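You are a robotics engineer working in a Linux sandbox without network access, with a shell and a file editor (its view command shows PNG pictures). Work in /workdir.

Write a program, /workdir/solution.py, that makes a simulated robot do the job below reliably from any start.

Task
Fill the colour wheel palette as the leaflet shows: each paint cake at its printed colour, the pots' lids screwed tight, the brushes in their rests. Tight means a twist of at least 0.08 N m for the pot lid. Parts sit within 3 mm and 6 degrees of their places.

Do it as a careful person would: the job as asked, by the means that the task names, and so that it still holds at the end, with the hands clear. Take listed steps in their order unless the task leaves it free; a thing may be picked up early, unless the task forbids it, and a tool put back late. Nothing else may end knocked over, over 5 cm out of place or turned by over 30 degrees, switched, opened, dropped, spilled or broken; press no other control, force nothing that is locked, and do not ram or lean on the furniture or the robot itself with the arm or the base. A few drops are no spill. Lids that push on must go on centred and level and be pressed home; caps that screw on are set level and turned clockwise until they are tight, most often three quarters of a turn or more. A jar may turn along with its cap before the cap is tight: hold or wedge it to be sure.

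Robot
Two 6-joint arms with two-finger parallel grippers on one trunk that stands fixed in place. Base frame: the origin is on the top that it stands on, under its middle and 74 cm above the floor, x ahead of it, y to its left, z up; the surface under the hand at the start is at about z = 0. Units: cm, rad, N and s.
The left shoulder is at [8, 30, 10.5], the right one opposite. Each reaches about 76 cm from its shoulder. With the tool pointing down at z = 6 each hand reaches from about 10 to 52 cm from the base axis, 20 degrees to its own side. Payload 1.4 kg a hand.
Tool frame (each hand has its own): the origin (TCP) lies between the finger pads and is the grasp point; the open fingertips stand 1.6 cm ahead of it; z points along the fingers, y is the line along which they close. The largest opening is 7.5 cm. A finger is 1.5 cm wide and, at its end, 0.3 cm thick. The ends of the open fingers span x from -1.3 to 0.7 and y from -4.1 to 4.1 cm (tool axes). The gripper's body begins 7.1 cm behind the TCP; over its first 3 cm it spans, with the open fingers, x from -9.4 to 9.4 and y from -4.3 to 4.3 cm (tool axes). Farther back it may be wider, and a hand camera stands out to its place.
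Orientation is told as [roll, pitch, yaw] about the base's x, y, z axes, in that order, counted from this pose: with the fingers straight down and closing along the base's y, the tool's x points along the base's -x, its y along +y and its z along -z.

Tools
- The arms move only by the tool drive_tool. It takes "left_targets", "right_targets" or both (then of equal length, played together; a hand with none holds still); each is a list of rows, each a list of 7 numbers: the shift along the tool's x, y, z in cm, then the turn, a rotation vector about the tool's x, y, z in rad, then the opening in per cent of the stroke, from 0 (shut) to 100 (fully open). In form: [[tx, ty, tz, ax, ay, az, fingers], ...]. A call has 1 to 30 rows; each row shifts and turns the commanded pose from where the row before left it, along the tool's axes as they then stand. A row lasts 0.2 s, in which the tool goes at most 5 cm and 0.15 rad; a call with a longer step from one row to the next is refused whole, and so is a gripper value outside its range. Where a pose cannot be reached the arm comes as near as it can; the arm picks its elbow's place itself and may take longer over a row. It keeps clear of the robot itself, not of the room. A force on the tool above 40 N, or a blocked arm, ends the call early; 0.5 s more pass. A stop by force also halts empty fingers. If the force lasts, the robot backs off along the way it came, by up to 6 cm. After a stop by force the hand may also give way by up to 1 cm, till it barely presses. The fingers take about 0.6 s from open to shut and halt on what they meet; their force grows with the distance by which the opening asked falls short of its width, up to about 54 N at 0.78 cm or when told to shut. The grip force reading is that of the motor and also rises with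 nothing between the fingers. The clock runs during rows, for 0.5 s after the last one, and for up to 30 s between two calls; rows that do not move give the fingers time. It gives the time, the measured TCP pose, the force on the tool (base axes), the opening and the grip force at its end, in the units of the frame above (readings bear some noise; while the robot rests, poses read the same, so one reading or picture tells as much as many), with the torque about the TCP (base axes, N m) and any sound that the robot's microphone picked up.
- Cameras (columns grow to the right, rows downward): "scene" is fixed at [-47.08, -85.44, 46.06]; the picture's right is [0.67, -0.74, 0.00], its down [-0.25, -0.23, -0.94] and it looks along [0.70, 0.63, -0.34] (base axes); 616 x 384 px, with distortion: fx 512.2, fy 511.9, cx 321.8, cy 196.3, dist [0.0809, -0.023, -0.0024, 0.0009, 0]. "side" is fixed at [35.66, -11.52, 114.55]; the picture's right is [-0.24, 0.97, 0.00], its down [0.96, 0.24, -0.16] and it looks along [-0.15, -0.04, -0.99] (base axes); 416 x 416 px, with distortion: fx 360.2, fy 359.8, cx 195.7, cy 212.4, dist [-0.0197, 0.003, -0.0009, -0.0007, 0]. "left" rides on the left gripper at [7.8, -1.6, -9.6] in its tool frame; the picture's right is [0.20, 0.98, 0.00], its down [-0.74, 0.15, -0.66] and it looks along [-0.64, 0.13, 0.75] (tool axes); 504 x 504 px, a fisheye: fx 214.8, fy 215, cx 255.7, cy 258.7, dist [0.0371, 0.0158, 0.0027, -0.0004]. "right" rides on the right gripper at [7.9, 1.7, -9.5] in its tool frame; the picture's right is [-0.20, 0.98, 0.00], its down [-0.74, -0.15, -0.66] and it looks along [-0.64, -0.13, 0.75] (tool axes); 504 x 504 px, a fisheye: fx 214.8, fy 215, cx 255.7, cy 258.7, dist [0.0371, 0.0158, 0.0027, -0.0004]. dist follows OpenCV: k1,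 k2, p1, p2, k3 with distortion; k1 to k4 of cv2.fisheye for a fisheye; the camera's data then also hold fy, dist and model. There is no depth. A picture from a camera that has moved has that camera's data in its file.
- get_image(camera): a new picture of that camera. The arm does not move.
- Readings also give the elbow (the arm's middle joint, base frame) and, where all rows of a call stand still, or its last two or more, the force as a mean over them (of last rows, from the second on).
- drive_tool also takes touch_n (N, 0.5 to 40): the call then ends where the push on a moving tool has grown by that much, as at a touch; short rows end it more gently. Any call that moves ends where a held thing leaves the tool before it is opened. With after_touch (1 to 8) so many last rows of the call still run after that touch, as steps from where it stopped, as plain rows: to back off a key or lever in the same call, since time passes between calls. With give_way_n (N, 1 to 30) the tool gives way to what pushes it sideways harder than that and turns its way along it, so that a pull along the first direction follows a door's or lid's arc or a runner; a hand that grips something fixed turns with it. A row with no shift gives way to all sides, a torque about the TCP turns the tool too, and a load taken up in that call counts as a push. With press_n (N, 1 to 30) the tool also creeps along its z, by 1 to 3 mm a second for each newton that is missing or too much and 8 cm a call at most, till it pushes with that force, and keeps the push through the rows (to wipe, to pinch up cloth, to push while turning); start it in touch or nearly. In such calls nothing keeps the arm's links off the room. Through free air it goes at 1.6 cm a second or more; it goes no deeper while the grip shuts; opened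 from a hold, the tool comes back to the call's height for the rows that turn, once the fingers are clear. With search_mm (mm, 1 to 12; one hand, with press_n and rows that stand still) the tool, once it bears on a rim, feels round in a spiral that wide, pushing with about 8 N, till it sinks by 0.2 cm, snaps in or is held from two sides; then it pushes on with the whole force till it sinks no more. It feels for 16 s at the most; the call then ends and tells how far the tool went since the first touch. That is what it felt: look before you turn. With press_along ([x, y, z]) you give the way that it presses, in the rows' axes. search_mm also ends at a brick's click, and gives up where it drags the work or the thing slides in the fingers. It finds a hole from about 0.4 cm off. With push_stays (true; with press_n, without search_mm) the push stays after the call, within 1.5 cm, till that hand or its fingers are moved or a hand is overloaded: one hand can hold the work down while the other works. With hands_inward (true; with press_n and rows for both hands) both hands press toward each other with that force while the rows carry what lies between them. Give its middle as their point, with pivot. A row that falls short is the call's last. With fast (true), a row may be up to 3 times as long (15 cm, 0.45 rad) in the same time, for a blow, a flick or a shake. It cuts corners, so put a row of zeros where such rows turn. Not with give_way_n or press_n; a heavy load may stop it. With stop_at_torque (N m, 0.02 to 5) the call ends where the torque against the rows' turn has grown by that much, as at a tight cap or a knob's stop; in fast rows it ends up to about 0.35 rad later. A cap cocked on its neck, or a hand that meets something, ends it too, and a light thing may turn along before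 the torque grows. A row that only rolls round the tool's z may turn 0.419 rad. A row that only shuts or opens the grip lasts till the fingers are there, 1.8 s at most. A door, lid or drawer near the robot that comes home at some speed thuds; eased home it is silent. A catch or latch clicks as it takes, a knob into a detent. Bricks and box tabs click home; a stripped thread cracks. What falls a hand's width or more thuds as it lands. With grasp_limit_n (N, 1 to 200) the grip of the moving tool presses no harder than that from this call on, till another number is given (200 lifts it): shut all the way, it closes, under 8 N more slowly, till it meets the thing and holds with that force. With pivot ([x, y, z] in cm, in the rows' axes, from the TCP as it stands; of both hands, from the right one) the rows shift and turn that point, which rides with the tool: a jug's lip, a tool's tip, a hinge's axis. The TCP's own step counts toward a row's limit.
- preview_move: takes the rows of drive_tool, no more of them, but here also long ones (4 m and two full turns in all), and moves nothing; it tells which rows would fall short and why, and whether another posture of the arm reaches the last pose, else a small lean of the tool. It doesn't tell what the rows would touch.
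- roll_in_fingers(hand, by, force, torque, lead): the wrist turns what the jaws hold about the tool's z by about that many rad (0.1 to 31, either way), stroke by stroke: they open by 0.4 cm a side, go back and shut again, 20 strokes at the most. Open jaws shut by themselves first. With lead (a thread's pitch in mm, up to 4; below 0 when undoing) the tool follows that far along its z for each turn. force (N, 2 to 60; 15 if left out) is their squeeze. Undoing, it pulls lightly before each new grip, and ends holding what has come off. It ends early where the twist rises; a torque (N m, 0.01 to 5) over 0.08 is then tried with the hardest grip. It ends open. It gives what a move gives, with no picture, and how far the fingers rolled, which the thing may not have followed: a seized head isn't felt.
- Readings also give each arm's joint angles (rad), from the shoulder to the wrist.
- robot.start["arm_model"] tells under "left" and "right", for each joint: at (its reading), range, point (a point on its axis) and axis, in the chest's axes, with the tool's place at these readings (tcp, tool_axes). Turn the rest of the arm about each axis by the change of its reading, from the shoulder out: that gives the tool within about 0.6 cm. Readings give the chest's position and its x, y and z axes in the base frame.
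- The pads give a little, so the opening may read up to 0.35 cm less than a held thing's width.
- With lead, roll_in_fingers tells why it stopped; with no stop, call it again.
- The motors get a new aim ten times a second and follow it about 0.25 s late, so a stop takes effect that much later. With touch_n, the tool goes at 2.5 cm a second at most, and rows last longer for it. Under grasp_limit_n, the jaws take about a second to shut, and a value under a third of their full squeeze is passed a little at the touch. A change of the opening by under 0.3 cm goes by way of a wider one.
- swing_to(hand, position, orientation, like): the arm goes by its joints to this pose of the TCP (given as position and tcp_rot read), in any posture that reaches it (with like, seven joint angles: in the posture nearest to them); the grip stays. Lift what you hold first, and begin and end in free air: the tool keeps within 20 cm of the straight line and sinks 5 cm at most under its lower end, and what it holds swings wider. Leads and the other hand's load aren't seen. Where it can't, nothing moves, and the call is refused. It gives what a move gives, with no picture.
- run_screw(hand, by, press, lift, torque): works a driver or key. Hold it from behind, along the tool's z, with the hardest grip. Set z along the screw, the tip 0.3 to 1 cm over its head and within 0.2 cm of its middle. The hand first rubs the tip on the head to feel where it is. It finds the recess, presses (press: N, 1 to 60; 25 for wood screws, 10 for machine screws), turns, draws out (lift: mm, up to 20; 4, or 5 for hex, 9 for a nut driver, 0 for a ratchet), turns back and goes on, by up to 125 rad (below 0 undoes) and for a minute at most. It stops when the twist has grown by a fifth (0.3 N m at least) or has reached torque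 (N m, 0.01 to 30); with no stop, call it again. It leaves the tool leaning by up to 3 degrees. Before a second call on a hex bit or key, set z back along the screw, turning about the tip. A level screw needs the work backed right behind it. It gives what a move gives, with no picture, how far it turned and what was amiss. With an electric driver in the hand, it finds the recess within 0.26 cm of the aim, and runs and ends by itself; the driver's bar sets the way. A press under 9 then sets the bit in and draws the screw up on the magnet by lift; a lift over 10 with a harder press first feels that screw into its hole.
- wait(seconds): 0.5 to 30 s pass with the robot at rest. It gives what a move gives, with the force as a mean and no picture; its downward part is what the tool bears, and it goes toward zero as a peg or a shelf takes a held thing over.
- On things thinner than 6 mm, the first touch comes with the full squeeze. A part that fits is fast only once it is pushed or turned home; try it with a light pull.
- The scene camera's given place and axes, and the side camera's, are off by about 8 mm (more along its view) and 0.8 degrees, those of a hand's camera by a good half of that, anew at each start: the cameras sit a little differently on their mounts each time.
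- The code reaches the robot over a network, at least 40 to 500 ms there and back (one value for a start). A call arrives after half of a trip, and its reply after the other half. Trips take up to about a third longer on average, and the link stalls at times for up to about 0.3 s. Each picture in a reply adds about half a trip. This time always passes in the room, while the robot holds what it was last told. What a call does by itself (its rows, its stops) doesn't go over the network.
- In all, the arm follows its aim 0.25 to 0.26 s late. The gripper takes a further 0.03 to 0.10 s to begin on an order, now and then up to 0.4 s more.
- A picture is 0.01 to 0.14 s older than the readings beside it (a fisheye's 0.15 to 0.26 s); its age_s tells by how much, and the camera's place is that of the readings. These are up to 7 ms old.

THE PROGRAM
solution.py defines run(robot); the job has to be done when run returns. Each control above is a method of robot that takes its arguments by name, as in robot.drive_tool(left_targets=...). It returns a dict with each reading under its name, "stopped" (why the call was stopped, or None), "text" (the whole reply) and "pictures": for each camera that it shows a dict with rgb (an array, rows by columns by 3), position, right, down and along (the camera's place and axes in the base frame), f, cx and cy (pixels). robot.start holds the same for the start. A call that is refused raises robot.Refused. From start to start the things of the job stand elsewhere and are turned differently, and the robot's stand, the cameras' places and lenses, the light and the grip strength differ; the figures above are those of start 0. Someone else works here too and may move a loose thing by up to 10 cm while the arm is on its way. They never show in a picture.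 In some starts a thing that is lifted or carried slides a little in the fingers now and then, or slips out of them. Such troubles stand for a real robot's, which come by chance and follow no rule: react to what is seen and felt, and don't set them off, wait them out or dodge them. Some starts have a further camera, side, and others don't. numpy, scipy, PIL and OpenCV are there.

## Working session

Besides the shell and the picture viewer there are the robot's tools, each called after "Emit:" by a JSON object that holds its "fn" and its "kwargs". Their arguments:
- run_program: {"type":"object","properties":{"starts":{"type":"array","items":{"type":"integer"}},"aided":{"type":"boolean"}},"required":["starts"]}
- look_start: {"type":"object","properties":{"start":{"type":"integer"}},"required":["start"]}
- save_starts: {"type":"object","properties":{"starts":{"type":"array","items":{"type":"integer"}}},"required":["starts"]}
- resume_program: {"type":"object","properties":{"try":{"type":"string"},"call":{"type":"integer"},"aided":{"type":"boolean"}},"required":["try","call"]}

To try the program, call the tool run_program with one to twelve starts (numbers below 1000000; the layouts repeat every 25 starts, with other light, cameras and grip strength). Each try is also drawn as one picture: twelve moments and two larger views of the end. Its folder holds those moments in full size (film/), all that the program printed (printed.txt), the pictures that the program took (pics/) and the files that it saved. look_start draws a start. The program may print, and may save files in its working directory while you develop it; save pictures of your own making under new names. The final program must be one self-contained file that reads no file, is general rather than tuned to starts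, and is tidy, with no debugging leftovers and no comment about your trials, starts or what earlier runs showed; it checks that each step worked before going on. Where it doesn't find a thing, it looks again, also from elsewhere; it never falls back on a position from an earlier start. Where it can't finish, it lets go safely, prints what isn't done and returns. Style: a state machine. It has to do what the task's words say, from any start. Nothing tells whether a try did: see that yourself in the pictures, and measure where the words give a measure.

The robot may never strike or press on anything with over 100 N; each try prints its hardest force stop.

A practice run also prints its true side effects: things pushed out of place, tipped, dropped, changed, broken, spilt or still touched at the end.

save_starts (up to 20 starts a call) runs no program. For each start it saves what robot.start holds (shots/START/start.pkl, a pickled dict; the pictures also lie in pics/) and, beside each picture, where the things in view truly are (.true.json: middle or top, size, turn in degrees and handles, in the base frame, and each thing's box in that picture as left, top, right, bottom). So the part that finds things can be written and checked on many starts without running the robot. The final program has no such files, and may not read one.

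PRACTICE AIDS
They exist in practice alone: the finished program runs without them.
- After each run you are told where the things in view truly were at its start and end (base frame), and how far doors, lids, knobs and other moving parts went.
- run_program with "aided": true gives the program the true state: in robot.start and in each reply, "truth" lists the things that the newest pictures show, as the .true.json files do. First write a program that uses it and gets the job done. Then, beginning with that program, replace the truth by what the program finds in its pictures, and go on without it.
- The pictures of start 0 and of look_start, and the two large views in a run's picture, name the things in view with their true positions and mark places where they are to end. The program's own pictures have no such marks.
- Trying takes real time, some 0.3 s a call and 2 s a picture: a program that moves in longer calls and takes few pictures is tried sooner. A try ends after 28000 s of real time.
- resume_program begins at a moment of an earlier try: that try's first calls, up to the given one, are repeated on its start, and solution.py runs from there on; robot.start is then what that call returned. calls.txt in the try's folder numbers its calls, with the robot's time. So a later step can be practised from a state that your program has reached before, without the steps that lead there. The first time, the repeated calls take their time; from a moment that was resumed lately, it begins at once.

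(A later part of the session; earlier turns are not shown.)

```bash
cd /workdir; cat src/m_job.py
```

```text
# ------------------------------------------------------------------ the job

GRIP_FORCE, LID_FORCE = 38.0, 28.0
TIGHT_TWIST, THREAD_TURN, THREAD_DEPTH = 0.25, 3 * math.pi, 0.45
FEELERS, BRUSH_PLAY = (0.0, 0.15, -0.15, 0.3, -0.3), 0.24
DRAG_DEPTH, AWKWARD, MOST_DRAGS = 1.2, 14.0, 5
MOST_SETBACKS, MOST_TROUBLES, MOST_STEPS, MOST_LOOKS = 14, 90, 1200, 24


class Job:
    """A state machine: each state does one step, checks it and gives the next state."""

    def __init__(self, robot):
        self.robot = robot
        self.arms = {side: Arm(robot, side) for side in SIDES}
        self.outlooks = {side: outlooks(side) for side in SIDES}
        self.scene = Scene()
        self.arm = self.arms["right"]
        self.views, self.sightings, self.moves, self.witnesses = [], [], [], []
        self.part = self.spot = self.move = self.posture = self.taken = None
        self.palette = self.points = self.unseen = self.missed = self.stage = None
        self.looks = self.troubles = self.steps = self.misses = self.mishaps = self.inspections = 0
        self.palette_lost = False

    def run(self):
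        state = self.find_palette
        while state is not None and self.troubles < MOST_TROUBLES + 10:
            self.steps += 1
            try:
                state = state()
            except (Setback, self.robot.Refused, ValueError, LookupError) as trouble:
                print("%s: %s" % (self.part.name if self.part else "looking round", trouble))
                self.troubles += 1 if self.part else 6
                self.mishaps += 1
                if self.part:
                    self.part.setbacks += 1
                state = self.recover
        if self.arm.kind is not None:
            self.let_go()
        undone = [part.name for part in self.scene.parts if not part.seated]
        print("not done: " + ", ".join(undone) if undone else "the palette is filled")

    def worn_out(self):
        return self.troubles >= MOST_TROUBLES or self.steps >= MOST_STEPS

    # -- helpers

    def other(self, arm):
        return next(other for other in self.arms.values() if other is not arm)

    def obstacles(self, arm, without=None, more=()):
        """What the arm has to keep clear of; an arm that is not at work is taken as parked."""
        other = self.other(arm)
        joints = other.joints if arm is self.arm else self.parking(other)
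        return Solids(self.scene.furniture() + KEEP_OUTS + self.scene.things(without)
                      + other.body().solids(joints) + list(more))

    def parking(self, arm):
        outward = -SIDES[arm.side]
        postures = np.array([solve_joints(pose(about(2, swing) @ (17.0, 0, 14.0), about(2, swing) @ TOOL_DOWN))
                             for swing in outward * np.array([1.0, 0.7, 0.4, 0.1, -0.2, -0.5])])
        gaps = arm.body().clearance(postures, Solids(self.scene.furniture()[len(FIXTURES):]))
        return postures[np.argmax(np.minimum(gaps, 1.5))]

    def use(self, arm):
        """Put an arm to work, with the other one parked."""
        if arm is not self.arm:
            self.go(self.parking(self.arm))
            self.arm = arm

    def go(self, joints):
        self.posture = joints
        self.arm.travel(joints, self.obstacles(self.arm))

    def look_from(self, arm, joints):
        self.use(arm)
        if arm.kind is None:
            arm.open_to(FULL_OPENING)
        self.go(joints)
        return arm.look()

    def clear_outlooks(self, arm):
        joints = self.outlooks[arm.side]
        gaps = Body(arm.linkage, FULL_OPENING).clearance(joints, self.obstacles(arm, more=[LOW_THINGS]))
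        return joints[(gaps > 1.8) & (arm.linkage.dislike(joints) < 0.5)]

    def look_at(self, points, before=()):
        """Take a sharp picture of some points, from another side than the pictures before; the palette may show too."""
        choices = []
        for arm in self.arms.values() if self.arm.kind is None else [self.arm]:
            joints = self.clear_outlooks(arm)
            marks = carry(self.scene.palette, PALETTE.lines[::30, 0])
            sharp, marked = [np.interp(sharpness(arm.linkage, joints, some), (0.06, limit), (1.0, 0.0)).mean(1)
                             for some, limit in ((points, 0.18), (marks, 0.3))]
            rays = unit((arm.linkage.tool(joints) @ arm.linkage.mount)[:, :3, 3] - points.mean(0))
            apart = np.min([np.ones(len(rays))] + [norm(rays - unit(eye - points.mean(0))) for eye in before], 0)
            gains = sharp * apart * (0.3 + np.minimum(marked, 0.4)) / (6 + abs(joints - arm.joints).max(1))
            choices.append((gains.max() * (1.0 if arm is self.arm else 0.5), arm, joints[gains.argmax()]))
        return self.look_from(*max(choices, key=lambda choice: choice[0])[1:])

    def look_over(self, points, wanted):
        """Take the picture that shows most of what is wanted of some points; also gives how well each shows."""
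        choices = []
        for arm in self.arms.values():
            joints = self.clear_outlooks(arm)
            seen = np.interp(sharpness(arm.linkage, joints, points), (0.1, 0.15, 0.18), (1.0, 0.7, 0.0))
            gains = seen @ wanted / (3 + abs(joints - arm.joints).max(1)) * (1.0 if arm is self.arm else 0.4)
            choices.append((gains.max(), arm, joints[gains.argmax()], seen[gains.argmax()]))
        _, arm, joints, seen = max(choices, key=lambda choice: choice[0])
        return self.look_from(arm, joints), seen

    def arm_solids(self):
        other = self.other(self.arm)
        return other.body().solids(other.joints) + self.arm.body().solids(self.arm.joints)[:len(Body.UPPER)]

    def observe(self, view, settled=None):
        """Note the loose parts in a picture, and which bits of the table it shows well."""
        self.scene.observe(view, self.arm_solids(), settled)
        hiding = Solids(self.scene.furniture() + self.arm_solids())
        around = self.points[:, None] + outline(3.0, 3.0, 3.0, 2.5)[0] + 2 * UP
        shown = view.shows(around, 0.4).all(1) & ~hiding.hide(view.eye, self.points)
        self.unseen[shown] *= np.interp(grain(view.eye, self.points[shown]), (0.1, 0.15, 0.2), (0.06, 0.15, 1.0))

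    def see_palette(self, view, load=()):
        """The palette's pose as this very picture shows it, or None."""
        def blockers(place):
            return Solids(self.scene.seated(palette=place) + FIXTURES + list(load))

        fit = follow_palette(view, self.scene.palette, blockers(self.scene.palette))
        if fit is None:
            return None
        if norm(between(self.scene.palette, fit.place)[:3]) > 0.5:
            fit = fit_shape(view, PALETTE, fit.place, PALETTE_SLACK, blockers(fit.place), 3.0)
        self.scene.palette = level(fit.place, 0.0)
        return fit.place

    def witness(self, view, load=()):
        """Keep a picture of the palette, seen in the palette's own frame."""
        place = self.see_palette(view, load)
        if place is not None:
            self.witnesses.append(view.moved(inv(place)))
        return place

    # -- states: getting to know the table

    def find_palette(self):
        self.stage = self.find_palette
        for radius, pitch in ((24.0, 0.2), (19.0, 0.05), (25.0, 0.45)):
            for swing in (0.5, 0.15, 0.85, -0.3):
                tool = pose(about(2, swing) @ (radius, 0, 15.0), about(2, swing) @ about(1, -pitch) @ TOOL_DOWN)
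                self.views.append(self.look_from(self.arm, solve_joints(tool)))
                fit = search_palette(self.views[-1])
                if fit is not None:
                    self.scene.palette = level(fit.place, 0.0)
                    return self.calibrate
        raise Setback("the palette is nowhere to be seen")

    def calibrate(self):
        """Learn one arm's errors from pictures of the palette in several postures."""
        self.stage = self.calibrate
        arm = self.arms["left" if self.arms["right"].calibrated else "right"]
        joints = self.clear_outlooks(arm)
        points = carry(self.scene.palette, PALETTE.lines[::12, 0])
        seen = (sharpness(arm.linkage, joints, points) < 0.2).mean(1)
        joints = joints[np.argsort(-seen)[:min(150, max(30, (seen > 0.6).sum()))]]
        linkages, tried, good = {side: arm.linkage for side, arm in self.arms.items()}, [], []
        while len(good) < 5:
            if len(tried) > 14:
                raise Setback("the %s camera does not make out the palette" % arm.side)
            apart = norm((joints[:, None] - np.array(tried or [arm.joints])) * (1, 1, 1, 1, 1, 0.4)).min(1)
            tried.append(joints[np.argmax(apart * bool(tried) - 0.25 * abs(joints - arm.joints).max(1))])
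            self.views.append(self.look_from(arm, tried[-1]))
            fit = follow_palette(self.views[-1], self.scene.palette)
            if fit is not None:
                good.append(self.views[-1])
                self.sightings.append(Sighting(self.views[-1], fit.place))
                _, self.scene.palette = calibrate(linkages, self.sightings, self.scene.palette, self.moves)
        for view in good:
            view.aim(arm.linkage)
        arm.linkage.lens = find_lens(good, arm.linkage.lens)
        arm.calibrated = True
        _, self.scene.palette = explain(linkages, self.sightings, self.scene.palette, self.moves)
        for view in self.views:
            view.aim(linkages[view.side])
        return self.find_leaflet if arm.side == "right" else self.take_stock

    def find_leaflet(self):
        """Find the leaflet, which the arms must not touch."""
        self.stage = self.find_leaflet
        for farthest in (4.0, 14.0, 14.0, 14.0):
            self.scene.leaflet = search_leaflet(self.views, self.scene.palette, farthest)
            if self.scene.leaflet is not None:
                break
            joints = self.clear_outlooks(self.arm)
            points = carry(behind_palette(self.scene.palette) @ flat(0, 5.0), LEAFLET.lines[::6, 0]) * (1, 1, 0.3)
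            seen = (sharpness(self.arm.linkage, joints, points) < 0.35).mean(1)
            fresh = np.min([norm(joints - view.joints) for view in self.views], 0) > 0.5
            self.views.append(self.look_from(self.arm, joints[np.argmax(seen * fresh)]))
        return self.calibrate

    def take_stock(self):
        self.stage = self.choose_part
        self.points, self.missed = self.scene.table_points(), self.scene.palette[:3, 3]
        self.unseen = np.exp(-(norm(self.points - self.scene.palette[:3, 3]) / 45.0) ** 2)
        self.unseen[carry(inv(self.scene.wall()), self.points)[:, 1] < -80] *= 0.02
        for view in self.views:
            self.observe(view)
        return self.choose_part

    def search(self):
        """Take one more look at the table, where least has been seen of it."""
        self.looks += 1
        view, seen = self.look_over(self.points, self.unseen)
        self.unseen *= 1 - 0.6 * seen
        self.observe(view)
        return self.choose_part

    def miss_near(self, point):
        """Something is not where it was: the table round there has to be looked over again."""
        self.unseen = np.maximum(self.unseen, 3 * np.exp(-(norm(self.points - point) / 13.0) ** 2))
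        self.looks, self.missed = min(self.looks, 12), point

    # -- states: finding a part that fell

    def hunt(self, view):
        """Make a picture ready for the search; all other parts are taken as known."""
        scene, kind, place = self.scene, self.part.kind, self.witness(view)
        things = scene.seated() + [item for spot in scene.whereabouts().values() for item in spot.solids()]
        stand = [] if scene.stand is None else BRUSH_STAND.solids_at(scene.stand)
        view = view if place is None else view.moved(scene.palette @ inv(place))
        return Hunt(view, kind, kind.colours[self.part.name], Solids(PALETTE.solids_at(scene.palette) + stand + things),
                    Solids(scene.surroundings() + things + self.arm_solids()))

    def seek(self):
        """Look outward from where a part was last known; what may be it is looked at from other sides too."""
        part, suspects, self.witnesses = self.part, [], []
        points = np.r_[self.points, spread_round(self.scene.palette, x=(16, 4), y=(12, 4))[:, :3, 3] + 2 * UP]
        wanted = np.exp(-(norm(points - part.lost) / 9) ** 2) + 0.05 * np.exp(-(norm(points - part.lost) / 30) ** 2)
        for _ in range(8):
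            view, seen = self.look_over(points, wanted)
            wanted *= 1 - 0.8 * seen
            for suspect in self.hunt(view).suspects(part.lost)[:2]:
                middle = carry(suspect.place, part.kind.middle)
                known = [other for other in suspects if norm(carry(other.place, part.kind.middle) - middle) < 2.5]
                if suspect.score > max([0.3] + [other.score + 0.25 for other in known]):
                    suspects.append(self.confirm(suspect, view))
                    if suspect.score > 0.7:
                        return self.take_note(suspect.place)
        best = max(suspects, key=lambda suspect: suspect.score, default=None)
        if best is not None and best.score > 0.35:
            return self.take_note(best.place)
        self.miss_near(part.lost)
        part.lost, part.turned, part.setbacks = None, 0.0, part.setbacks + 3
        raise Setback("it is nowhere to be found")

    def confirm(self, suspect, view):
        eyes, kind = [view.eye], self.part.kind
        while len(eyes) < 3 and suspect.score > 0.3:
            hunt = self.hunt(self.look_at(carry(suspect.place, kind.hull[::5]), eyes))
            eyes.append(hunt.view.eye)
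            if hunt.table is not None:
                suspect.add(hunt, carry(suspect.place, kind.middle))
        return suspect

    def take_note(self, place):
        """A lost part is found: in its own place, standing on the table, or lying in some other way."""
        scene, part, kind = self.scene, self.part, self.part.kind
        spot = Spot(kind, place, np.array(kind.colours[part.name]), 0.05, True)
        others = scene.whereabouts().values()
        scene.spots = [other for other in scene.spots if other in others or not other.overlaps(spot)]
        part.lost, seat = None, scene.palette @ part.seat
        home = norm((place - seat)[:2, 3]) < 1.0 and (kind is BRUSH or tilt_of(place) < 0.3)
        if home and kind is not LID:
            fit, askew, _ = self.examine(part)
            part.seated = askew is None and fit.share > 0.55
            if part.seated:
                return self.choose_part
        elif place[2, 3] < kind.floor + 0.45 and (kind is BRUSH or tilt_of(place) < 0.13):
            spot.place, spot.fallen = level(place, kind.floor), kind is BRUSH
        scene.spots.append(spot)
        if home and part.turned:
            self.spot, spot.place = spot, seat
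            self.move.source = seat @ self.move.turn
            return self.reach
        part.turned = 0.0
        return self.choose_part

    # -- states: one part after another
< truncated lines 291-416 >
...obstacles(arm)).holding(move)
        costs = hand.seat_costs(self.scene.palette, part)[0]
        hopeful = self.mishaps < 3 and self.misses < len(FEELERS) and not self.worn_out()
        move.final = costs.min() < np.inf and hopeful and not self.spot.astray
        if move.final:
            move.grip, move.turn = inv(arm.hold), arm.kind.turns[costs.argmin()]
            return self.carry
        places = free_places(self.scene, self.spot, [arm.tool[:3, 3], arm.linkage.base[:3, 3]], 16)
        if arm.kind is BRUSH and not self.spot.fallen and self.mishaps < 5:
            places = [self.spot.place]
        for hand in (hand, Hand(arm, arm.kind, hand.solids)) * (self.mishaps < 7):
            costs = np.array([hand.put_costs(place) + 0.1 * k for k, place in enumerate(places)])
            if np.isfinite(costs).any():
                k, grip, way = np.unravel_index(costs.argmin(), costs.shape)
                move.goal, move.grip = places[k] @ arm.kind.turns[way], hand.grips[grip]
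                return self.carry
        place = arm.tool @ arm.hold
        move.goal = shifted(place, -self.scene.fall(carry(place, arm.kind.hull)) * UP)
        return self.set_down

    def see_load(self, view):
        """See how the part sits in the fingers; tells whether it is made out there."""
        fit, swung = fit_held(view, self.arm.kind, self.taken, self.move.way)
        if fit.share > 0.45:
            self.arm.hold = inv(view.tool) @ fit.place
            if swung or norm(between(self.taken, self.arm.hold)[:3]) > 0.6:
                self.taken = self.arm.hold
        return fit.share > 0.45

    def align(self):
        """Bring the part just over its place, by pictures that show both.

        After a miss it feels for the place along the line of sight, which a picture tells worst.
        """
        arm, kind = self.arm, self.arm.kind
        for attempt in range(8):
            view = arm.look()
            if not self.see_load(view):
                self.mishaps += 1
                raise Setback("it is not to be made out between the fingers")
            place = view.tool @ arm.hold
            self.palette = self.see_palette(view, kind.shape.solids_at(place))
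            if self.palette is None:
                self.palette_lost = True
                raise Setback("the palette is not to be made out")
            if (abs(between(inv(self.move.grip), arm.hold)) > (0.9, 0.9, 0.55, 0.2, 0.2, 0.2)).any():
                return self.rethink
            aside = unit((view.eye - place[:3, 3]) * (1, 1, 0)) * FEELERS[self.misses]
            over = shifted(self.palette @ self.part.seat @ self.move.turn, (kind.rim + 0.3) * UP + aside)
            joints = arm.linkage.joints(over @ inv(arm.hold))
            if arm.linkage.room(joints) < 0.02:
                raise Setback("its place is out of reach")
            over = shifted(over, -self.sinking(joints, 0.33)[1] * (1, 1, 0))
            off = between(over, place)
            if norm(off[:2]) > 2.0:
                return self.rethink
            miss = norm(off[:2]) + 0.6 * abs(off[5]) * kind.twist
            ease = 0.01 * attempt + 0.06 * max(attempt - 5, 0)
            if miss < 0.085 + ease and abs(off[2]) < 0.24 + ease / 2 and norm(off[3:5]) < 0.05 + 0.4 * ease:
                return self.insert
            if abs(off[2]) > 0.4 or norm(off[3:]) > 0.06:
                arm.creep([joints])
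            arm.settle(over, arm.hold, 0.06, kind.twist)
        raise Setback("it does not come to rest over its place")

    def sinking(self, joints, depth):
        """Joints for lowering the held part by the shoulder alone, and the shift that the part makes."""
        linkage, shoulder = self.arm.linkage, np.eye(6)[1]
        rate = ((linkage.tool(joints + 0.01 * shoulder) - linkage.tool(joints)) @ self.arm.hold)[:3, 3] / 0.01
        return joints - shoulder * depth / rate[2], -rate * depth / rate[2]

    def insert(self):
        """Let the part down into its place, and feel whether it went in."""
        arm, kind = self.arm, self.arm.kind
        seat = self.palette @ self.part.seat

        def height():
            return (inv(seat) @ arm.tool @ arm.hold)[2, 3]

        for depth in (0.6, 0.9):
            arm.creep([self.sinking(arm.joints, height() - kind.rim + depth)[0]], 0.4, False)
            if height() < kind.rim - 0.4:
                break
        else:
            self.misses += 1
            if self.misses == len(FEELERS):
                raise Setback("it does not go into its place")
            arm.rise(1.0)
            return self.align
        if kind is LID:
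            return self.screw
        if height() > 0.3:
            arm.creep(arm.line(arm.joints, (seat - arm.tool @ arm.hold)[:3, 3] - 0.05 * UP), 0.4, False)
        return self.centre if kind is BRUSH else self.release

    def centre(self):
        """Slide a brush along its rests till it lies midway on them."""
        arm = self.arm
        for attempt in range(6):
            view = arm.look()
            held = self.see_load(view)
            palette = self.see_palette(view, BRUSH.shape.solids_at(view.tool @ arm.hold))
            if palette is None or not held:
                break
            seat = palette @ self.part.seat @ self.move.turn
            off = between(seat, view.tool @ arm.hold)[0]
            if abs(off) < 0.08 + 0.02 * attempt or abs(off) > 1.5:
                break
            arm.settle(shifted(seat, 0.2 * UP), arm.hold, 0.06, 1.0, 2)
        return self.release

    def let_go(self):
        arm = self.arm
        kind, arm.kind = arm.kind, None
        arm.spread(arm.opening + PUT_ROOM + 0.15)
        arm.rise(hover_for_pick(kind))

    def release(self):
        self.let_go()
        self.part.seated, self.witnesses = True, []
        return self.check

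    def set_down(self):
        """Put the part on a free place of the table."""
        arm, kind, goal = self.arm, self.arm.kind, self.move.goal
        self.see_load(arm.look())
        above = arm.linkage.joints(shifted(goal @ inv(arm.hold), 0.8 * UP))
        if arm.linkage.room(above) < 0 or self.mishaps > 4:
            above = arm.joints
        lowest = carry(np.array([arm.linkage.tool(above) @ arm.hold, goal]), kind.hull)[..., 2].min(1)
        if self.mishaps < 9:
            arm.creep([above] + arm.line(above, (lowest[1] - lowest[0] - 0.15) * UP), 0.6, False)
        place = arm.tool @ arm.hold
        if kind is BRUSH or tilt_of(place) < 0.6 and lowest[1] < 0.5:
            self.spot.place = flat(*place[:2, 3], goal[2, 3] * (kind is BRUSH), yaw_of(goal))
            self.spot.fallen = abs(self.spot.place[2, 3] - kind.usual) > 0.3
            self.scene.spots.append(self.spot)
        else:
            self.part.lost, self.part.setbacks = place[:3, 3], self.part.setbacks + 1
        self.let_go()
        return self.choose_part

    def examine(self, part):
        """Fit a part in its place to the pictures of the palette; in doubt, also as it would lie askew."""
        seat = part.seat[:3, 3] + part.kind.height * UP
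        views = [view for view in self.witnesses if view.shows(seat) and grain(view.eye, seat) < 0.16]
        blockers = Solids(self.scene.seated(part, np.eye(4)) + PALETTE.solids * (part.kind is not BRUSH))
        if not views:
            return Fit(part.seat), None, 0
        fit = fit_seated(views, part.kind, part.seat, blockers)
        if part.kind is BRUSH and fit.share > 0.5 and norm(between(part.seat, fit.place)[[0, 5]]) > BRUSH_PLAY:
            return Fit(part.seat), Fit(level(fit.place, REST_HEIGHT)) if len(views) > 1 else None, len(views)
        if fit.merit > 0.53 or len(views) < 2:
            return fit, None, len(views)
        askew = fit_askew(views, part.kind, part.seat, blockers)
        off = between(part.seat, askew.place)
        apart = norm(off[3:5]) > 0.1 or norm(off[:3]) > 0.45
        return fit, askew if apart and askew.merit > max(fit.merit + 0.1, 0.4) else None, len(views)

    def unseat(self, part, askew):
        """Note that a part does not sit in its place; one that has caught on the rim is to be taken up again."""
        part.seated = False
        if askew is None:
            part.lost = carry(self.scene.palette, part.seat[:3, 3])
        else:
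            self.scene.spots.append(Spot(part.kind, self.scene.palette @ askew.place,
                                         np.array(part.kind.colours[part.name]), 0.05, True))

    def check(self):
        """See that the part sits in its place; in doubt, look from other sides too."""
        part, eyes = self.part, []
        for _ in range(4):
            seat = self.scene.palette @ part.seat
            view = self.look_at(carry(seat, part.kind.hull[::5]), eyes) if eyes else self.arm.look()
            eyes.append(view.eye)
            self.witness(view, part.kind.shape.solids_at(seat))
            fit, askew, count = self.examine(part)
            if fit.merit > 0.53 or count >= 2 and (askew is not None or fit.share > 0.55):
                break
        if askew is not None or count >= 2 and fit.share < 0.4:
            self.unseat(part, askew)
            raise Setback("it does not sit in its place")
        for lid in self.scene.parts:
            if lid.under is part:
                lid.seat[:2, 3] = (part.seat + fit.place)[:2, 3] / 2
        for arm in self.arms.values():
            arm.linkage.shunned = []
        return self.choose_part

    def screw(self):
        """Turn the lid clockwise till it takes a firm twist at the end of its thread."""
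        part = self.part
        self.arm.shut(LID_FORCE)
        self.turn_lid(-1, 2.2 * THREAD_TURN)
        tight = self.arm.twist >= TIGHT_TWIST
        if tight and part.turned > 0.5 * THREAD_TURN:
            return self.release
        if tight:
            self.turn_lid(1, part.turned + 1.0)
        part.turned = 0.0
        raise Setback("it jams on the thread" if tight else "it does not take the thread")

    def turn_lid(self, way, most, step=0.1):
        """Turn the lid, stroke by stroke, till it is tight or has gone so far."""
        arm, part, before = self.arm, self.part, self.part.turned
        lid = flat(*(self.palette @ self.part.seat)[:3, 3], yaw_of(arm.tool @ arm.hold))

        def lid_at(steps, above):
            height = max(THREAD_DEPTH * (1 - part.turned / THREAD_TURN), 0.0) + above
            return lid @ pose(height * UP, about(2, way * step * steps))

        def postures(steps, above=-0.2):
            return arm.linkage.joints(lid_at(steps, above) @ inv(arm.hold))

        def roll_to(goal, pace, above=-0.2):
            for _ in range(4):
                here = way * wrapped(yaw_of(arm.tool @ arm.hold) - yaw_of(lid)) / step
                path = postures(np.linspace(here, goal, math.ceil(abs(goal - here) / 2) + 2)[1:], above)
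                try:
                    return arm.drive(arm.rows_through(list(path[np.isfinite(path).all(1)]), pace))
                except Setback:
                    continue

        def take_anew(steps):
            for _ in range(3):
                arm.spread(LID.width + 2.0)
                arm.hold = arm.hold @ flat(0, 0, (inv(arm.hold) @ Arm.TIPS)[2, 3] - LID.tips - 0.05)
                roll_to(steps, 2.5, 0.5)
                roll_to(steps, 1.2, -0.1)
                arm.settle(lid_at(steps, -0.1), arm.hold, 0.35)
                arm.shut(LID_FORCE)
                if arm.holds():
                    return
            raise Setback("it has come off the pot")

        around, raised = postures(np.arange(-25, 26)), postures(np.arange(-25, 26), 0.5)
        gaps = Body(arm.linkage, LID.width + 2.0).clearance(np.nan_to_num(around), self.obstacles(arm))
        free = (arm.linkage.room(around) > 0.08) & (arm.linkage.room(raised) > 0.03) & (gaps > min(0.3, gaps[25] - 0.1))
        first, last = -np.r_[free[24::-1], False].argmin(), np.r_[free[26:], False].argmin()
        if last - first < 4:
            raise Setback("the hand has no room to turn it")
        at = 0
        while abs(part.turned - before) < most:
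            if at == last:
                take_anew(first)
                at = first
            stride = min(6, last - at)
            at, part.turned, twist = at + stride, part.turned - way * stride * step, arm.twist
            roll_to(at, 1.2)
            if way < 0 and (arm.twist >= 1.6 * TIGHT_TWIST or min(twist, arm.twist) >= TIGHT_TWIST):
                break

    def recover(self):
        """Back off from a trouble, and see what is left in the fingers."""
        arm = self.arm
        if self.posture is not None and np.isfinite(self.posture).all():
            arm.linkage.shunned.append(self.posture)
        self.posture = None
        arm.rise(1.0 if arm.holds() else 2.0)
        if arm.kind is not None and not arm.holds():
            arm.kind, self.part.lost = None, arm.tool[:3, 3] * (1, 1, 0)
        if self.palette_lost:
            return self.regain_palette
        if arm.holds():
            return self.rethink
        return self.finish if self.worn_out() else self.stage

    def regain_palette(self):
        """Look for the palette from farther off."""
        self.palette_lost, eyes = False, []
        for _ in range(4):
            view = self.look_at(carry(self.scene.palette @ flat(*WHEEL), outline(9.0, 9.0, 9.0, 4.0)[0]), eyes)
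            eyes.append(view.eye)
            if self.see_palette(view) is not None:
                break
        return self.stage if self.arm.kind is None else self.rethink

    def inspect(self):
        """Look over the whole palette once more, each part from two sides."""
        self.inspections, self.witnesses = self.inspections + 1, []
        arm, parts = self.arm, [part for part in self.scene.parts if part.seated]
        tops = carry(self.scene.palette, [part.seat[:3, 3] + part.kind.height * UP for part in parts])
        wanted, joints = np.ones(len(parts)), self.clear_outlooks(arm)
        seen = np.interp(sharpness(arm.linkage, joints, tops), (0.08, 0.15), (1.0, 0.0))
        for _ in range(4):
            best = np.argmax(seen @ wanted - 0.3 * abs(joints - arm.joints).max(1))
            wanted *= 1 - 0.6 * seen[best]
            self.witness(self.look_from(arm, joints[best]))
            seen[norm((joints - joints[best]) * JOINT_WEIGHTS) < 16] = 0.0
        for part in parts:
            if part.kind is not LID and not any(lid.seated and lid.under is part for lid in parts):
                fit, askew, count = self.examine(part)
                if askew is not None or count >= 2 and fit.share < min(0.35, fit.count / 20):
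                    print("%s: it is no longer in its place" % part.name)
                    self.unseat(part, askew)
        return self.finish if all(part.seated for part in parts) else self.choose_part

    def finish(self):
        self.part, self.stage = None, self.finish
        self.go(self.parking(self.arm))
        return None


def run(robot):
    Job(robot).run()
```

```bash
cd /workdir; sed -n 288,420p src/m_job.py
```

```text
        return self.choose_part

    # -- states: one part after another

    def choose_part(self):
        self.part = None
        if self.worn_out():
            return self.finish
        due = [part for part in self.scene.parts if not part.seated and part.setbacks < MOST_SETBACKS]
        found = self.scene.whereabouts()
        missing = [part for part in due if part not in found]
        due = [part for part in due if part in found and (part.under is None or part.under.seated)]
        if missing and not due and self.looks >= MOST_LOOKS and missing[0].lost is None:
            missing[0].lost = self.missed
        self.part = next((part for part in missing if part.lost is not None), None)
        if self.part is not None:
            return self.seek
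        if missing and self.looks < MOST_LOOKS:
            return self.search
        if not due:
            return self.inspect if self.inspections < 3 and self.scene.seated() else self.finish
        self.part = due[0]
        twins = [found[part] for part in found if part.name == self.part.name]
        plans = []
        for spot in [spot for spot in twins if spot.fallen] or twins:
            hands = [Hand(arm, spot.kind, self.obstacles(arm, spot)) for arm in self.arms.values()]
            move = plan_move(self.scene, hands, self.part, spot, self.arm)
            awkward = move.cost == np.inf if spot.astray else move.cost > AWKWARD - 1.5 * spot.fumbles
            if awkward and spot.kind is not BRUSH and self.part.drags < MOST_DRAGS:
                drag = plan_drag(self.scene, hands, spot)
                move = drag if drag and drag.cost < move.cost + 1.5 * spot.fumbles else move
            plans.append((move, spot))
        self.move, self.spot = min(plans, key=lambda plan: plan[0].cost + 20 * isinstance(plan[0], Drag))
        if self.move.cost == np.inf:
            self.part.setbacks += 4
            raise Setback("no hand can take it to its place")
        return self.reach

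    def reach(self):
        """Hover over the part and see exactly where it lies."""
        arm, move, spot = self.move.arm, self.move, self.spot
        self.use(arm)
        arm.open_to(move.opening)
        self.go(arm.linkage.joints(shifted(move.source @ move.grip, hover_for_pick(spot.kind) * UP)))
        view, was = arm.look(), spot.middle
        others = Solids(self.scene.things(spot, stand=spot.kind is not BRUSH))
        if spot.astray:
            starts = spread_round(move.source, x=(1.2, 0.2), y=(1.2, 0.2), z=(0.6, 0.3))
            fit = fit_fallen(view, spot.kind, starts, others)
        else:
            fit = refit(view, spot.kind, move.source, others)
        colour = colour_of(view, spot.kind, fit.place, Solids(self.scene.furniture()))
        settled = fit.share > 0.62 and (colour is None or likeness(colour, spot.kind.colours[self.part.name]) > 0.2)
        self.observe(view, spot if settled else None)
        if not settled and not spot.fallen and spot in self.scene.spots and norm(spot.middle - was) > 0.8:
            return self.choose_part
        if spot not in self.scene.spots or fit.share < 0.5:
            self.scene.spots = [other for other in self.scene.spots if other is not spot]
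            if spot.fallen:
                self.part.lost = spot.middle
            else:
                self.miss_near(spot.middle)
            raise Setback("it is no longer where it was seen")
        found = self.scene.whereabouts()
        if all(found[part] is not spot for part in found if part.name == self.part.name):
            return self.choose_part
        spot.place = fit.place if spot.astray else level(fit.place, spot.place[2, 3])
        spot.coarse = min(spot.coarse, grain(view.eye, spot.middle))
        if norm(between(move.source, fit.place) * (1, 1, 0, 2, 2, 5)) > 1.5:
            return self.choose_part
        move.source = fit.place
        return self.drag if isinstance(move, Drag) else self.grasp

    def drag(self):
        """Press on the part and draw it along the table; the next look tells how far it has followed."""
        arm, move = self.arm, self.move
        self.part.drags += 1
        over = pose(carry(move.source, move.grip[:3, 3]) + UP, move.tool[:3, :3])
        above = arm.linkage.joints(over)
        if arm.linkage.room(above) < 0:
            raise Setback("it is out of reach")
        arm.creep([above])
        arm.settle(over @ Arm.TIPS, Arm.TIPS, 0.25)
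        down = arm.line(arm.joints, -(1.0 + DRAG_DEPTH) * UP)
        arm.creep(down, 0.6, False)
        arm.creep(down[-1:] + arm.line(down[-1], move.shift), 0.7, False)
        arm.rise(3.0)
        self.spot.place, self.spot.fumbles = shifted(self.spot.place, move.shift), 0
        return self.choose_part

    def grasp(self):
        arm, move, kind = self.arm, self.move, self.spot.kind
        tool = move.source @ move.grip
        above = arm.linkage.joints(shifted(tool, (hover_for_pick(kind) - 0.6) * UP))
        path = [above] + arm.line(above, (0.6 - hover_for_pick(kind)) * UP)
        self.spot.fumbles += 1
        if arm.linkage.room(above) < 0 or not arm.can_follow(path):
            raise Setback("it is out of reach")
        arm.creep(path)
        arm.settle(tool @ Arm.TIPS, Arm.TIPS, 0.15)
        arm.shut(GRIP_FORCE)
        arm.kind, arm.width, arm.hold = kind, move.width, inv(move.grip)
        arm.hold[[0, 2], 3] = (inv(arm.tool) @ move.source)[[0, 2], 3]
        if not arm.holds():
            arm.kind = None
            arm.spread(move.opening)
            raise Setback("the fingers did not get hold of it")
        self.taken, self.misses, self.mishaps, self.spot.fumbles = arm.hold, 0, 0, 0
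        self.scene.spots.remove(self.spot)
        if self.part.turned:
            self.palette = shifted(self.scene.palette, (move.source - self.scene.palette @ self.part.seat)[:3, 3] * (1, 1, 0))
            return self.screw
        self.scene.cleared.append(self.spot.middle)
        arm.rise(hover_for_pick(kind) - 0.6)
        return self.carry

    def carry(self):
        arm, move = self.arm, self.move
        if arm.holds():
            tool = self.scene.palette @ self.part.seat @ move.turn @ inv(arm.hold) if move.final else move.goal @ move.grip
            self.go(arm.linkage.joints(shifted(tool, hover_for_put(arm.kind) * UP)))
        if not arm.holds():
            raise Setback("it slipped out of the fingers")
        return self.align if move.final else self.set_down

    def rethink(self):
        """Choose anew how to put the part, as it now sits in the fingers; or put it aside for a better grip."""
        arm, move, part = self.arm, self.move, self.part
        hand = Hand(arm, arm.kind, self.obstacles(arm)).holding(move)
        costs = hand.seat_costs(self.scene.palette, part)[0]
        hopeful = self.mishaps < 3 and self.misses < len(FEELERS) and not self.worn_out()
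        move.final = costs.min() < np.inf and hopeful and not self.spot.astray
        if move.final:
```

```bash
cd /workdir; cat src/g_arm.py src/j_scene.py
```

```text
# ------------------------------------------------------------------ moving an arm

class Arm:
    """Drives one arm by its joints, leading each by as much as its friction holds it back."""

    FRICTION = np.array([0.005, 0.0144, 0.014, 0.011, 0.012, 0.010])
    LEANING_FRICTION = np.array([0.0, 0.014, 0.0, 0.0, 0.0, 0.0])
    PLAY = np.array([0.0022, 0.0003, 0.0003, 0.0012, 0.0014, 0.0012])
    SCATTER = np.array([0.0016, 0.004, 0.003, 0.0024, 0.0026, 0.0022])
    ZERO = np.array([0, 0, 0, 0, math.pi / 2, 0])
    TIPS = flat(0, 0, FINGER_END)

    def __init__(self, robot, side):
        self.robot, self.side = robot, side
        self.nominal, self.linkage = Linkage(side), Linkage(side)
        self.signs = np.where([1, 0, 0, 0, 1, 1], SIDES[side], 1)
        self.fingers = 100.0
        self.kind = self.hold = self.width = None
        self.sense, self.lessons = np.zeros(6), np.zeros((2, 6))
        self.leads = np.array([-self.FRICTION, self.FRICTION])
        self.read(robot.start)
        self.aim, self.adrift, self.calibrated = self.joints, True, False

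    def read(self, reply):
        """Take the readings; each link stays behind its motor by the play in its gears."""
        motors = (np.delete(reply[self.side + "_joint angles"], 2) - self.ZERO) * self.signs
        self.joints = motors - self.PLAY * self.sense
        self.opening = reply[self.side + "_opening"]
        self.twist = reply[self.side + "_ft_torque"][2]

    @property
    def tool(self):
        return self.linkage.tool(self.joints)

    def body(self):
        load = None if self.kind is None else carry(self.hold, self.kind.hull)
        return Body(self.linkage, max(self.opening, self.fingers * FULL_OPENING / 100), load)

    def look(self):
        picture = self.robot.get_image(camera=self.side)["pictures"][self.side]
        return View(picture, self.side, self.linkage, self.joints, self.opening)

    def rows_to(self, aim, pace, ramp=1):
        """Rows that take the command along the joints' straight way to a new aim, easing in and out."""
        poses = self.nominal.tool(np.linspace(self.aim, aim, 9))
        steps = np.array([between(a, b) for a, b in zip(poses, poses[1:])])
        length = 8 * max(norm(steps[:, :3]).max() / pace, norm(steps[:, 3:]).max() / 0.14)
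        speeds = np.ones(1) / ramp
        while speeds.sum() < length:
            count = np.arange(1, len(speeds) + 2)
            speeds = np.minimum(np.minimum(count, count[::-1]) / ramp, 1)
        shares = np.r_[0, speeds.cumsum() / speeds.sum()]
        poses = self.nominal.tool(self.aim + np.outer(shares, aim - self.aim))
        self.aim = aim
        return [[*map(float, between(a, b)), self.fingers] for a, b in zip(poses, poses[1:])]

    def still(self, count=1):
        return [[0.0] * 6 + [self.fingers]] * count

    def drive(self, rows, **options):
        for first in range(0, len(rows), 30):
            reply = self.robot.drive_tool(**{self.side + "_targets": rows[first:first + 30]}, **options)
            self.read(reply)
            if reply["stopped"] or "out of reach" in reply["text"]:
                self.aim, self.adrift = self.joints, True
                raise Setback("the %s arm fell short: %s" % (self.side, reply["stopped"] or "out of reach"))

    def anchor(self):
        """Rows are steps from the last command; after a stop, set that command anew where the arm stands."""
        tool = self.nominal.tool(self.joints)
        try:
            reply = self.robot.swing_to(
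                hand=self.side, position=tool[:3, 3].tolist(),
                orientation=Rotation.from_matrix(tool[:3, :3] @ TOOL_DOWN).as_euler("xyz").tolist(),
                like=np.insert(self.joints * self.signs + self.ZERO, 2, 0.0).tolist())
        except self.robot.Refused:
            return
        self.aim, self.adrift = self.joints, bool(reply["stopped"])
        self.read(reply)

    def can_follow(self, route):
        """Ask whether the robot would let the arm go a way; a posture that it would not is barred."""
        path = np.concatenate([steps_between(a, b) for a, b in zip([self.aim] + route, route)])
        path = path[np.linspace(0, len(path) - 1, min(len(path), 31)).round().astype(int)]
        poses = self.nominal.tool(path)
        rows = [[*map(float, between(a, b)), self.fingers] for a, b in zip(poses, poses[1:])]
        short = re.search(r"fall short: rows? (\d+)", self.robot.preview_move(**{self.side + "_targets": rows})["text"])
        if short:
            self.linkage.barred.append(path[min(int(short[1]), len(rows))])
        return not short

    def rows_through(self, path, pace, ramp=1):
        """Rows through a list of joint angles. A joint that is not to move rests on half its lead."""
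        here, rows = self.joints, []
        for there in path:
            if not np.isfinite(there).all():
                raise Setback("the place is out of reach")
            moving = abs(there - here) > 0.0007
            self.sense = np.where(moving, np.sign(there - here), self.sense)
            friction = (self.leads[1] - self.leads[0]) / 2 + self.LEANING_FRICTION * np.sin(there)
            lead = self.leads.mean(0) + self.sense * np.where(moving, 1.0, 0.5) * friction
            if ramp == 1 and abs(here + lead - self.aim).max() > 0.012 and abs(there - here).max() > 0.015:
                rows += self.rows_to(here + lead, 4.5)
            rows += self.rows_to(np.clip(there + lead, self.nominal.low, self.nominal.high), pace, ramp)
            here = there
        return rows

    def creep(self, path, pace=1.2, learn=True):
        """Follow a short path slowly, and learn from where it ends how much lead the joints need."""
        last = ([self.joints] + path)[-2]
        self.drive(self.rows_through(path, pace) + self.still())
        taught = np.array([self.sense < 0, self.sense > 0]) & (abs(path[-1] - last) > 0.0007) & learn
        self.lessons += taught
        self.leads += taught * np.clip(path[-1] - self.joints, -0.012, 0.012) / np.minimum(self.lessons + 1, 4)
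        ways = np.array([[-1], [1]])
        self.leads = ways * (self.FRICTION + np.clip(ways * self.leads - self.FRICTION, -0.009, 0.016))

    def trim(self, goal, point, twist):
        """Correct a point's pose with those few joints that promise the smallest miss."""
        def miss(joints):
            now = self.linkage.tool(joints) @ point
            return np.r_[goal[:3, 3] - now[:3, 3], turn_of(goal[:3, :3] @ now[:3, :3].T)] * (1, 1, 0.4, 0.8, 0.8, twist)

        error = miss(self.joints)
        slopes = np.array([error - miss(self.joints + 0.001 * axis) for axis in np.eye(6)]) / 0.001
        least, best = error @ error, None
        for chosen in map(list, itertools.chain(*[itertools.combinations(range(6), n) for n in (1, 2, 3, 4)])):
            steps = np.zeros(6)
            steps[chosen] = np.linalg.lstsq(slopes[chosen].T, error, rcond=0.01)[0]
            jump = np.maximum(2 * self.PLAY - abs(steps), 0) * (steps * self.sense < 0)
            scatter = np.hypot(self.SCATTER * np.minimum(0.6 + abs(steps) / 0.015, 1), jump) * norm(slopes)
            expected = np.square(error - steps @ slopes).sum() + 0.7 * np.square(scatter[chosen]).sum()
            if expected < least and self.linkage.room(self.joints + steps) > 0.025:
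                least, best = expected, steps
        return norm(error), best

    def settle(self, goal, point, within, twist=0.3, tries=3):
        """Bring a point that rides on the tool to a pose."""
        for _ in range(tries):
            error, steps = self.trim(goal, point, twist)
            if error < within or steps is None:
                break
            self.creep([self.joints + steps])

    def line(self, start, shift):
        """Joint angles along a straight shift of the tool."""
        count = math.ceil(norm(shift) / 1.5)
        path = [moved_joints(self.linkage, start, shift * k / count) for k in range(1, count + 1)]
        return [joints for joints in path if np.isfinite(joints).all()] or [start]

    def rise(self, height):
        """Lift the hand straight up; it goes on after a stop, as this is the way out of trouble."""
        top = self.tool[2, 3] + height
        for _ in range(3):
            try:
                return self.creep(self.line(self.joints, (top - self.tool[2, 3]) * UP), 1.6, False)
            except Setback:
                continue

    def travel(self, goal, solids):
        """Go to a posture; an empty hand also stays above whatever may lie about unseen."""
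        if self.adrift:
            self.anchor()
        wider = Solids(solids.items + [LOW_THINGS] * (self.kind is None))
        for _ in range(8):
            if self.linkage.room(goal) < 0:
                break
            route = find_route(self.body(), self.joints, goal, wider, solids)
            if self.can_follow(route):
                self.lessons = np.minimum(self.lessons, 2)
                return self.drive(self.rows_through(route, 4.6 if self.kind is None else 1.8, 3) + self.still(3))
        raise Setback("the place is out of reach")

    def open_to(self, opening):
        self.fingers = float(np.clip(100 * opening / FULL_OPENING, 0, 100))

    def work_fingers(self, **options):
        """Move the fingers where the hand stands; a stop on the way does not end that."""
        for _ in range(3):
            try:
                return self.drive(self.still(2), **options)
            except Setback:
                continue

    def spread(self, opening):
        self.open_to(opening)
        self.work_fingers()

    def shut(self, force):
        self.fingers = 0.0
        self.work_fingers(grasp_limit_n=force)

    def holds(self):
        return self.kind is not None and abs(self.opening - self.width + 0.15) < 0.5


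def outlooks(side, count=7000):
    """A wide choice of tool poses from which a hand's camera looks down on the table."""
    draw = np.random.default_rng(SIDES[side] + 1).uniform
    swing, radius = draw(-2.4, 2.4, count), draw(12, 56, count)
    rotation = (about(2, swing) @ about(1, math.pi - draw(-0.4, 0.8, count))
                @ about(0, draw(-0.35, 0.35, count)) @ about(2, draw(-1.8, 1.8, count)))
    position = np.c_[radius * np.cos(swing), radius * np.sin(swing), draw(8.5, 20, count)]
    linkage = Linkage(side)
    joints = solve_joints(pose(position, rotation))
    downward = (rotation @ linkage.lens[:3, 2])[:, 2] < -0.3
    return joints[downward & (linkage.room(joints) > 0.08)]


def sharpness(linkage, joints, points):
    """For each posture and point: the cm of table per pixel with which the camera would see it."""
    tools = linkage.tool(joints)
    local = carry(inv(tools), points)
    shown = in_frame(linkage.mount, local) & past_hand(linkage.mount[:3, 3], local, FULL_OPENING, 0.8)
    return np.where(shown, grain((tools @ linkage.mount)[:, None, :3, 3], points), np.inf)


# ------------------------------------------------------------------ what is known of the table

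WORK_REACH = 61.0


class Scene:
    """The palette, the leaflet and the parts, where they were last seen."""

    def __init__(self):
        self.palette = self.leaflet = self.stand = None
        self.parts, self.spots, self.cleared = kit(), [], []

    def furniture(self):
        return self.surroundings() + ([] if self.palette is None else PALETTE.solids_at(self.palette))

    def surroundings(self):
        items = list(FIXTURES)
        if self.palette is not None:
            if self.leaflet is None:
                for aside in (-14.0, 14.0):
                    items += LEAFLET.solids_at(behind_palette(self.palette) @ flat(aside, 1.0))
            else:
                items += LEAFLET.solids_at(self.leaflet)
            items.append((self.wall() @ flat(0, 10.0), 150.0, 10.0, 0.0, 0.0, 150.0))
            items += [(self.palette @ flat(side * (WORK_REACH + 25.0), 0), 20.0, 150.0, 0.0, 0.0, 30.0) for side in (1, -1)]
        return items

    def wall(self):
        return behind_palette(self.palette) @ flat(0, 22.0) if self.leaflet is None else self.leaflet @ flat(0, 20.0)

    def seated(self, without=None, palette=None):
        palette = self.palette if palette is None else palette
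        return [item for part in self.parts if part.seated and part is not without
                for item in part.kind.shape.solids_at(palette @ part.seat)]

    def things(self, without=None, stand=True):
        items = BRUSH_STAND.solids_at(self.stand) if stand and self.stand is not None else []
        spots = [s for s in self.spots if not (isinstance(without, Spot) and s.overlaps(without))]
        return items + self.seated(without) + [item for s in spots for item in s.solids()]

    def fall(self, hulls, without=None):
        """How far each cloud of points may sink till it meets the table or a thing on it."""
        x, y, z = np.moveaxis(hulls, -1, 0)
        ground = np.zeros(x.shape)
        solids = Solids(PALETTE.solids_at(self.palette) + self.things(without))
        for k, (frame, half) in enumerate(zip(solids.frames, solids.half)):
            over = solids.gap_to(k, np.stack([x, y, np.full(x.shape, frame[2, 3])], -1)) < 0
            ground[over] = np.maximum(ground[over], frame[2, 3] + abs(frame[2, :3]) @ half)
        return (z - ground).min(-1)

    def observe(self, view, arms=(), settled=None):
        """Bring the list of loose parts up to date with a picture; one of them may be settled already."""
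        fixed = self.furniture() + self.seated() + list(arms)
        found = [spot for spot in detect(view, Solids(fixed)) if self.within(spot.middle)]
        for old in list(self.spots):
            near = sorted(filter(old.overlaps, found), key=lambda new: norm(new.middle - old.middle))
            same = [new for new in near if new.kind is old.kind and norm(new.colour - old.colour) < 0.6]
            top = old.place[:3, 3] + old.kind.height * UP + np.r_[np.eye(3), -np.eye(3)] * (1.5, 1.5, 0)
            others = Solids(fixed + [item for s in self.spots if s is not old for item in s.solids()])
            if old.fallen or old is settled:
                found = [new for new in found if new not in near]
            elif same:
                old.merge(same[0])
                found.remove(same[0])
            elif view.shows(top, 0.4).all() and not others.hide(view.eye, top, 0.5).any():
                old.trust -= np.interp(grain(view.eye, old.middle), (0.1, 0.17), (1.3, 0.0))
            elif near:
                old.trust -= 0.5
        self.spots = [spot for spot in self.spots if spot.trust > 0] + found
        for a, b in itertools.combinations([s.place for s in self.spots if s.kind is BRUSH and not s.fallen], 2):
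            if abs(norm(a[:3, 3] - b[:3, 3]) - STAND_SPACING) < 0.8:
                self.stand = flat(*(a + b)[:2, 3] / 2, 0.0, yaw_of(a))

    def whereabouts(self):
        """Which spot each loose part most likely is."""
        parts = [part for part in self.parts if not part.seated and part.lost is None]
        costs = np.array([[spot.unlike(part.name) - 0.3 * spot.trust - 0.01 * k if spot.kind is part.kind else 9.0
                           for k, spot in enumerate(self.spots)] for part in parts]).reshape(len(parts), len(self.spots))
        pairs = zip(*linear_sum_assignment(np.minimum(costs, 3.0)))
        return {parts[i]: self.spots[j] for i, j in pairs if costs[i, j] < 3.0}

    def within(self, points):
        """Which points belong to the work place; what lies beyond it is not to be gone near."""
        return (norm(points - self.palette[:3, 3]) < WORK_REACH) & (carry(inv(self.wall()), points)[..., 1] < 0)

    def table_points(self, step=4.0):
        """Points of the table at which a part may lie."""
        points = np.stack(np.meshgrid(np.arange(-24, 86, step), np.arange(-100, 60, step), [1.0]), -1).reshape(-1, 3)
        return points[self.within(points) & (Solids(self.furniture()).gap(points) > 0.6)]
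```

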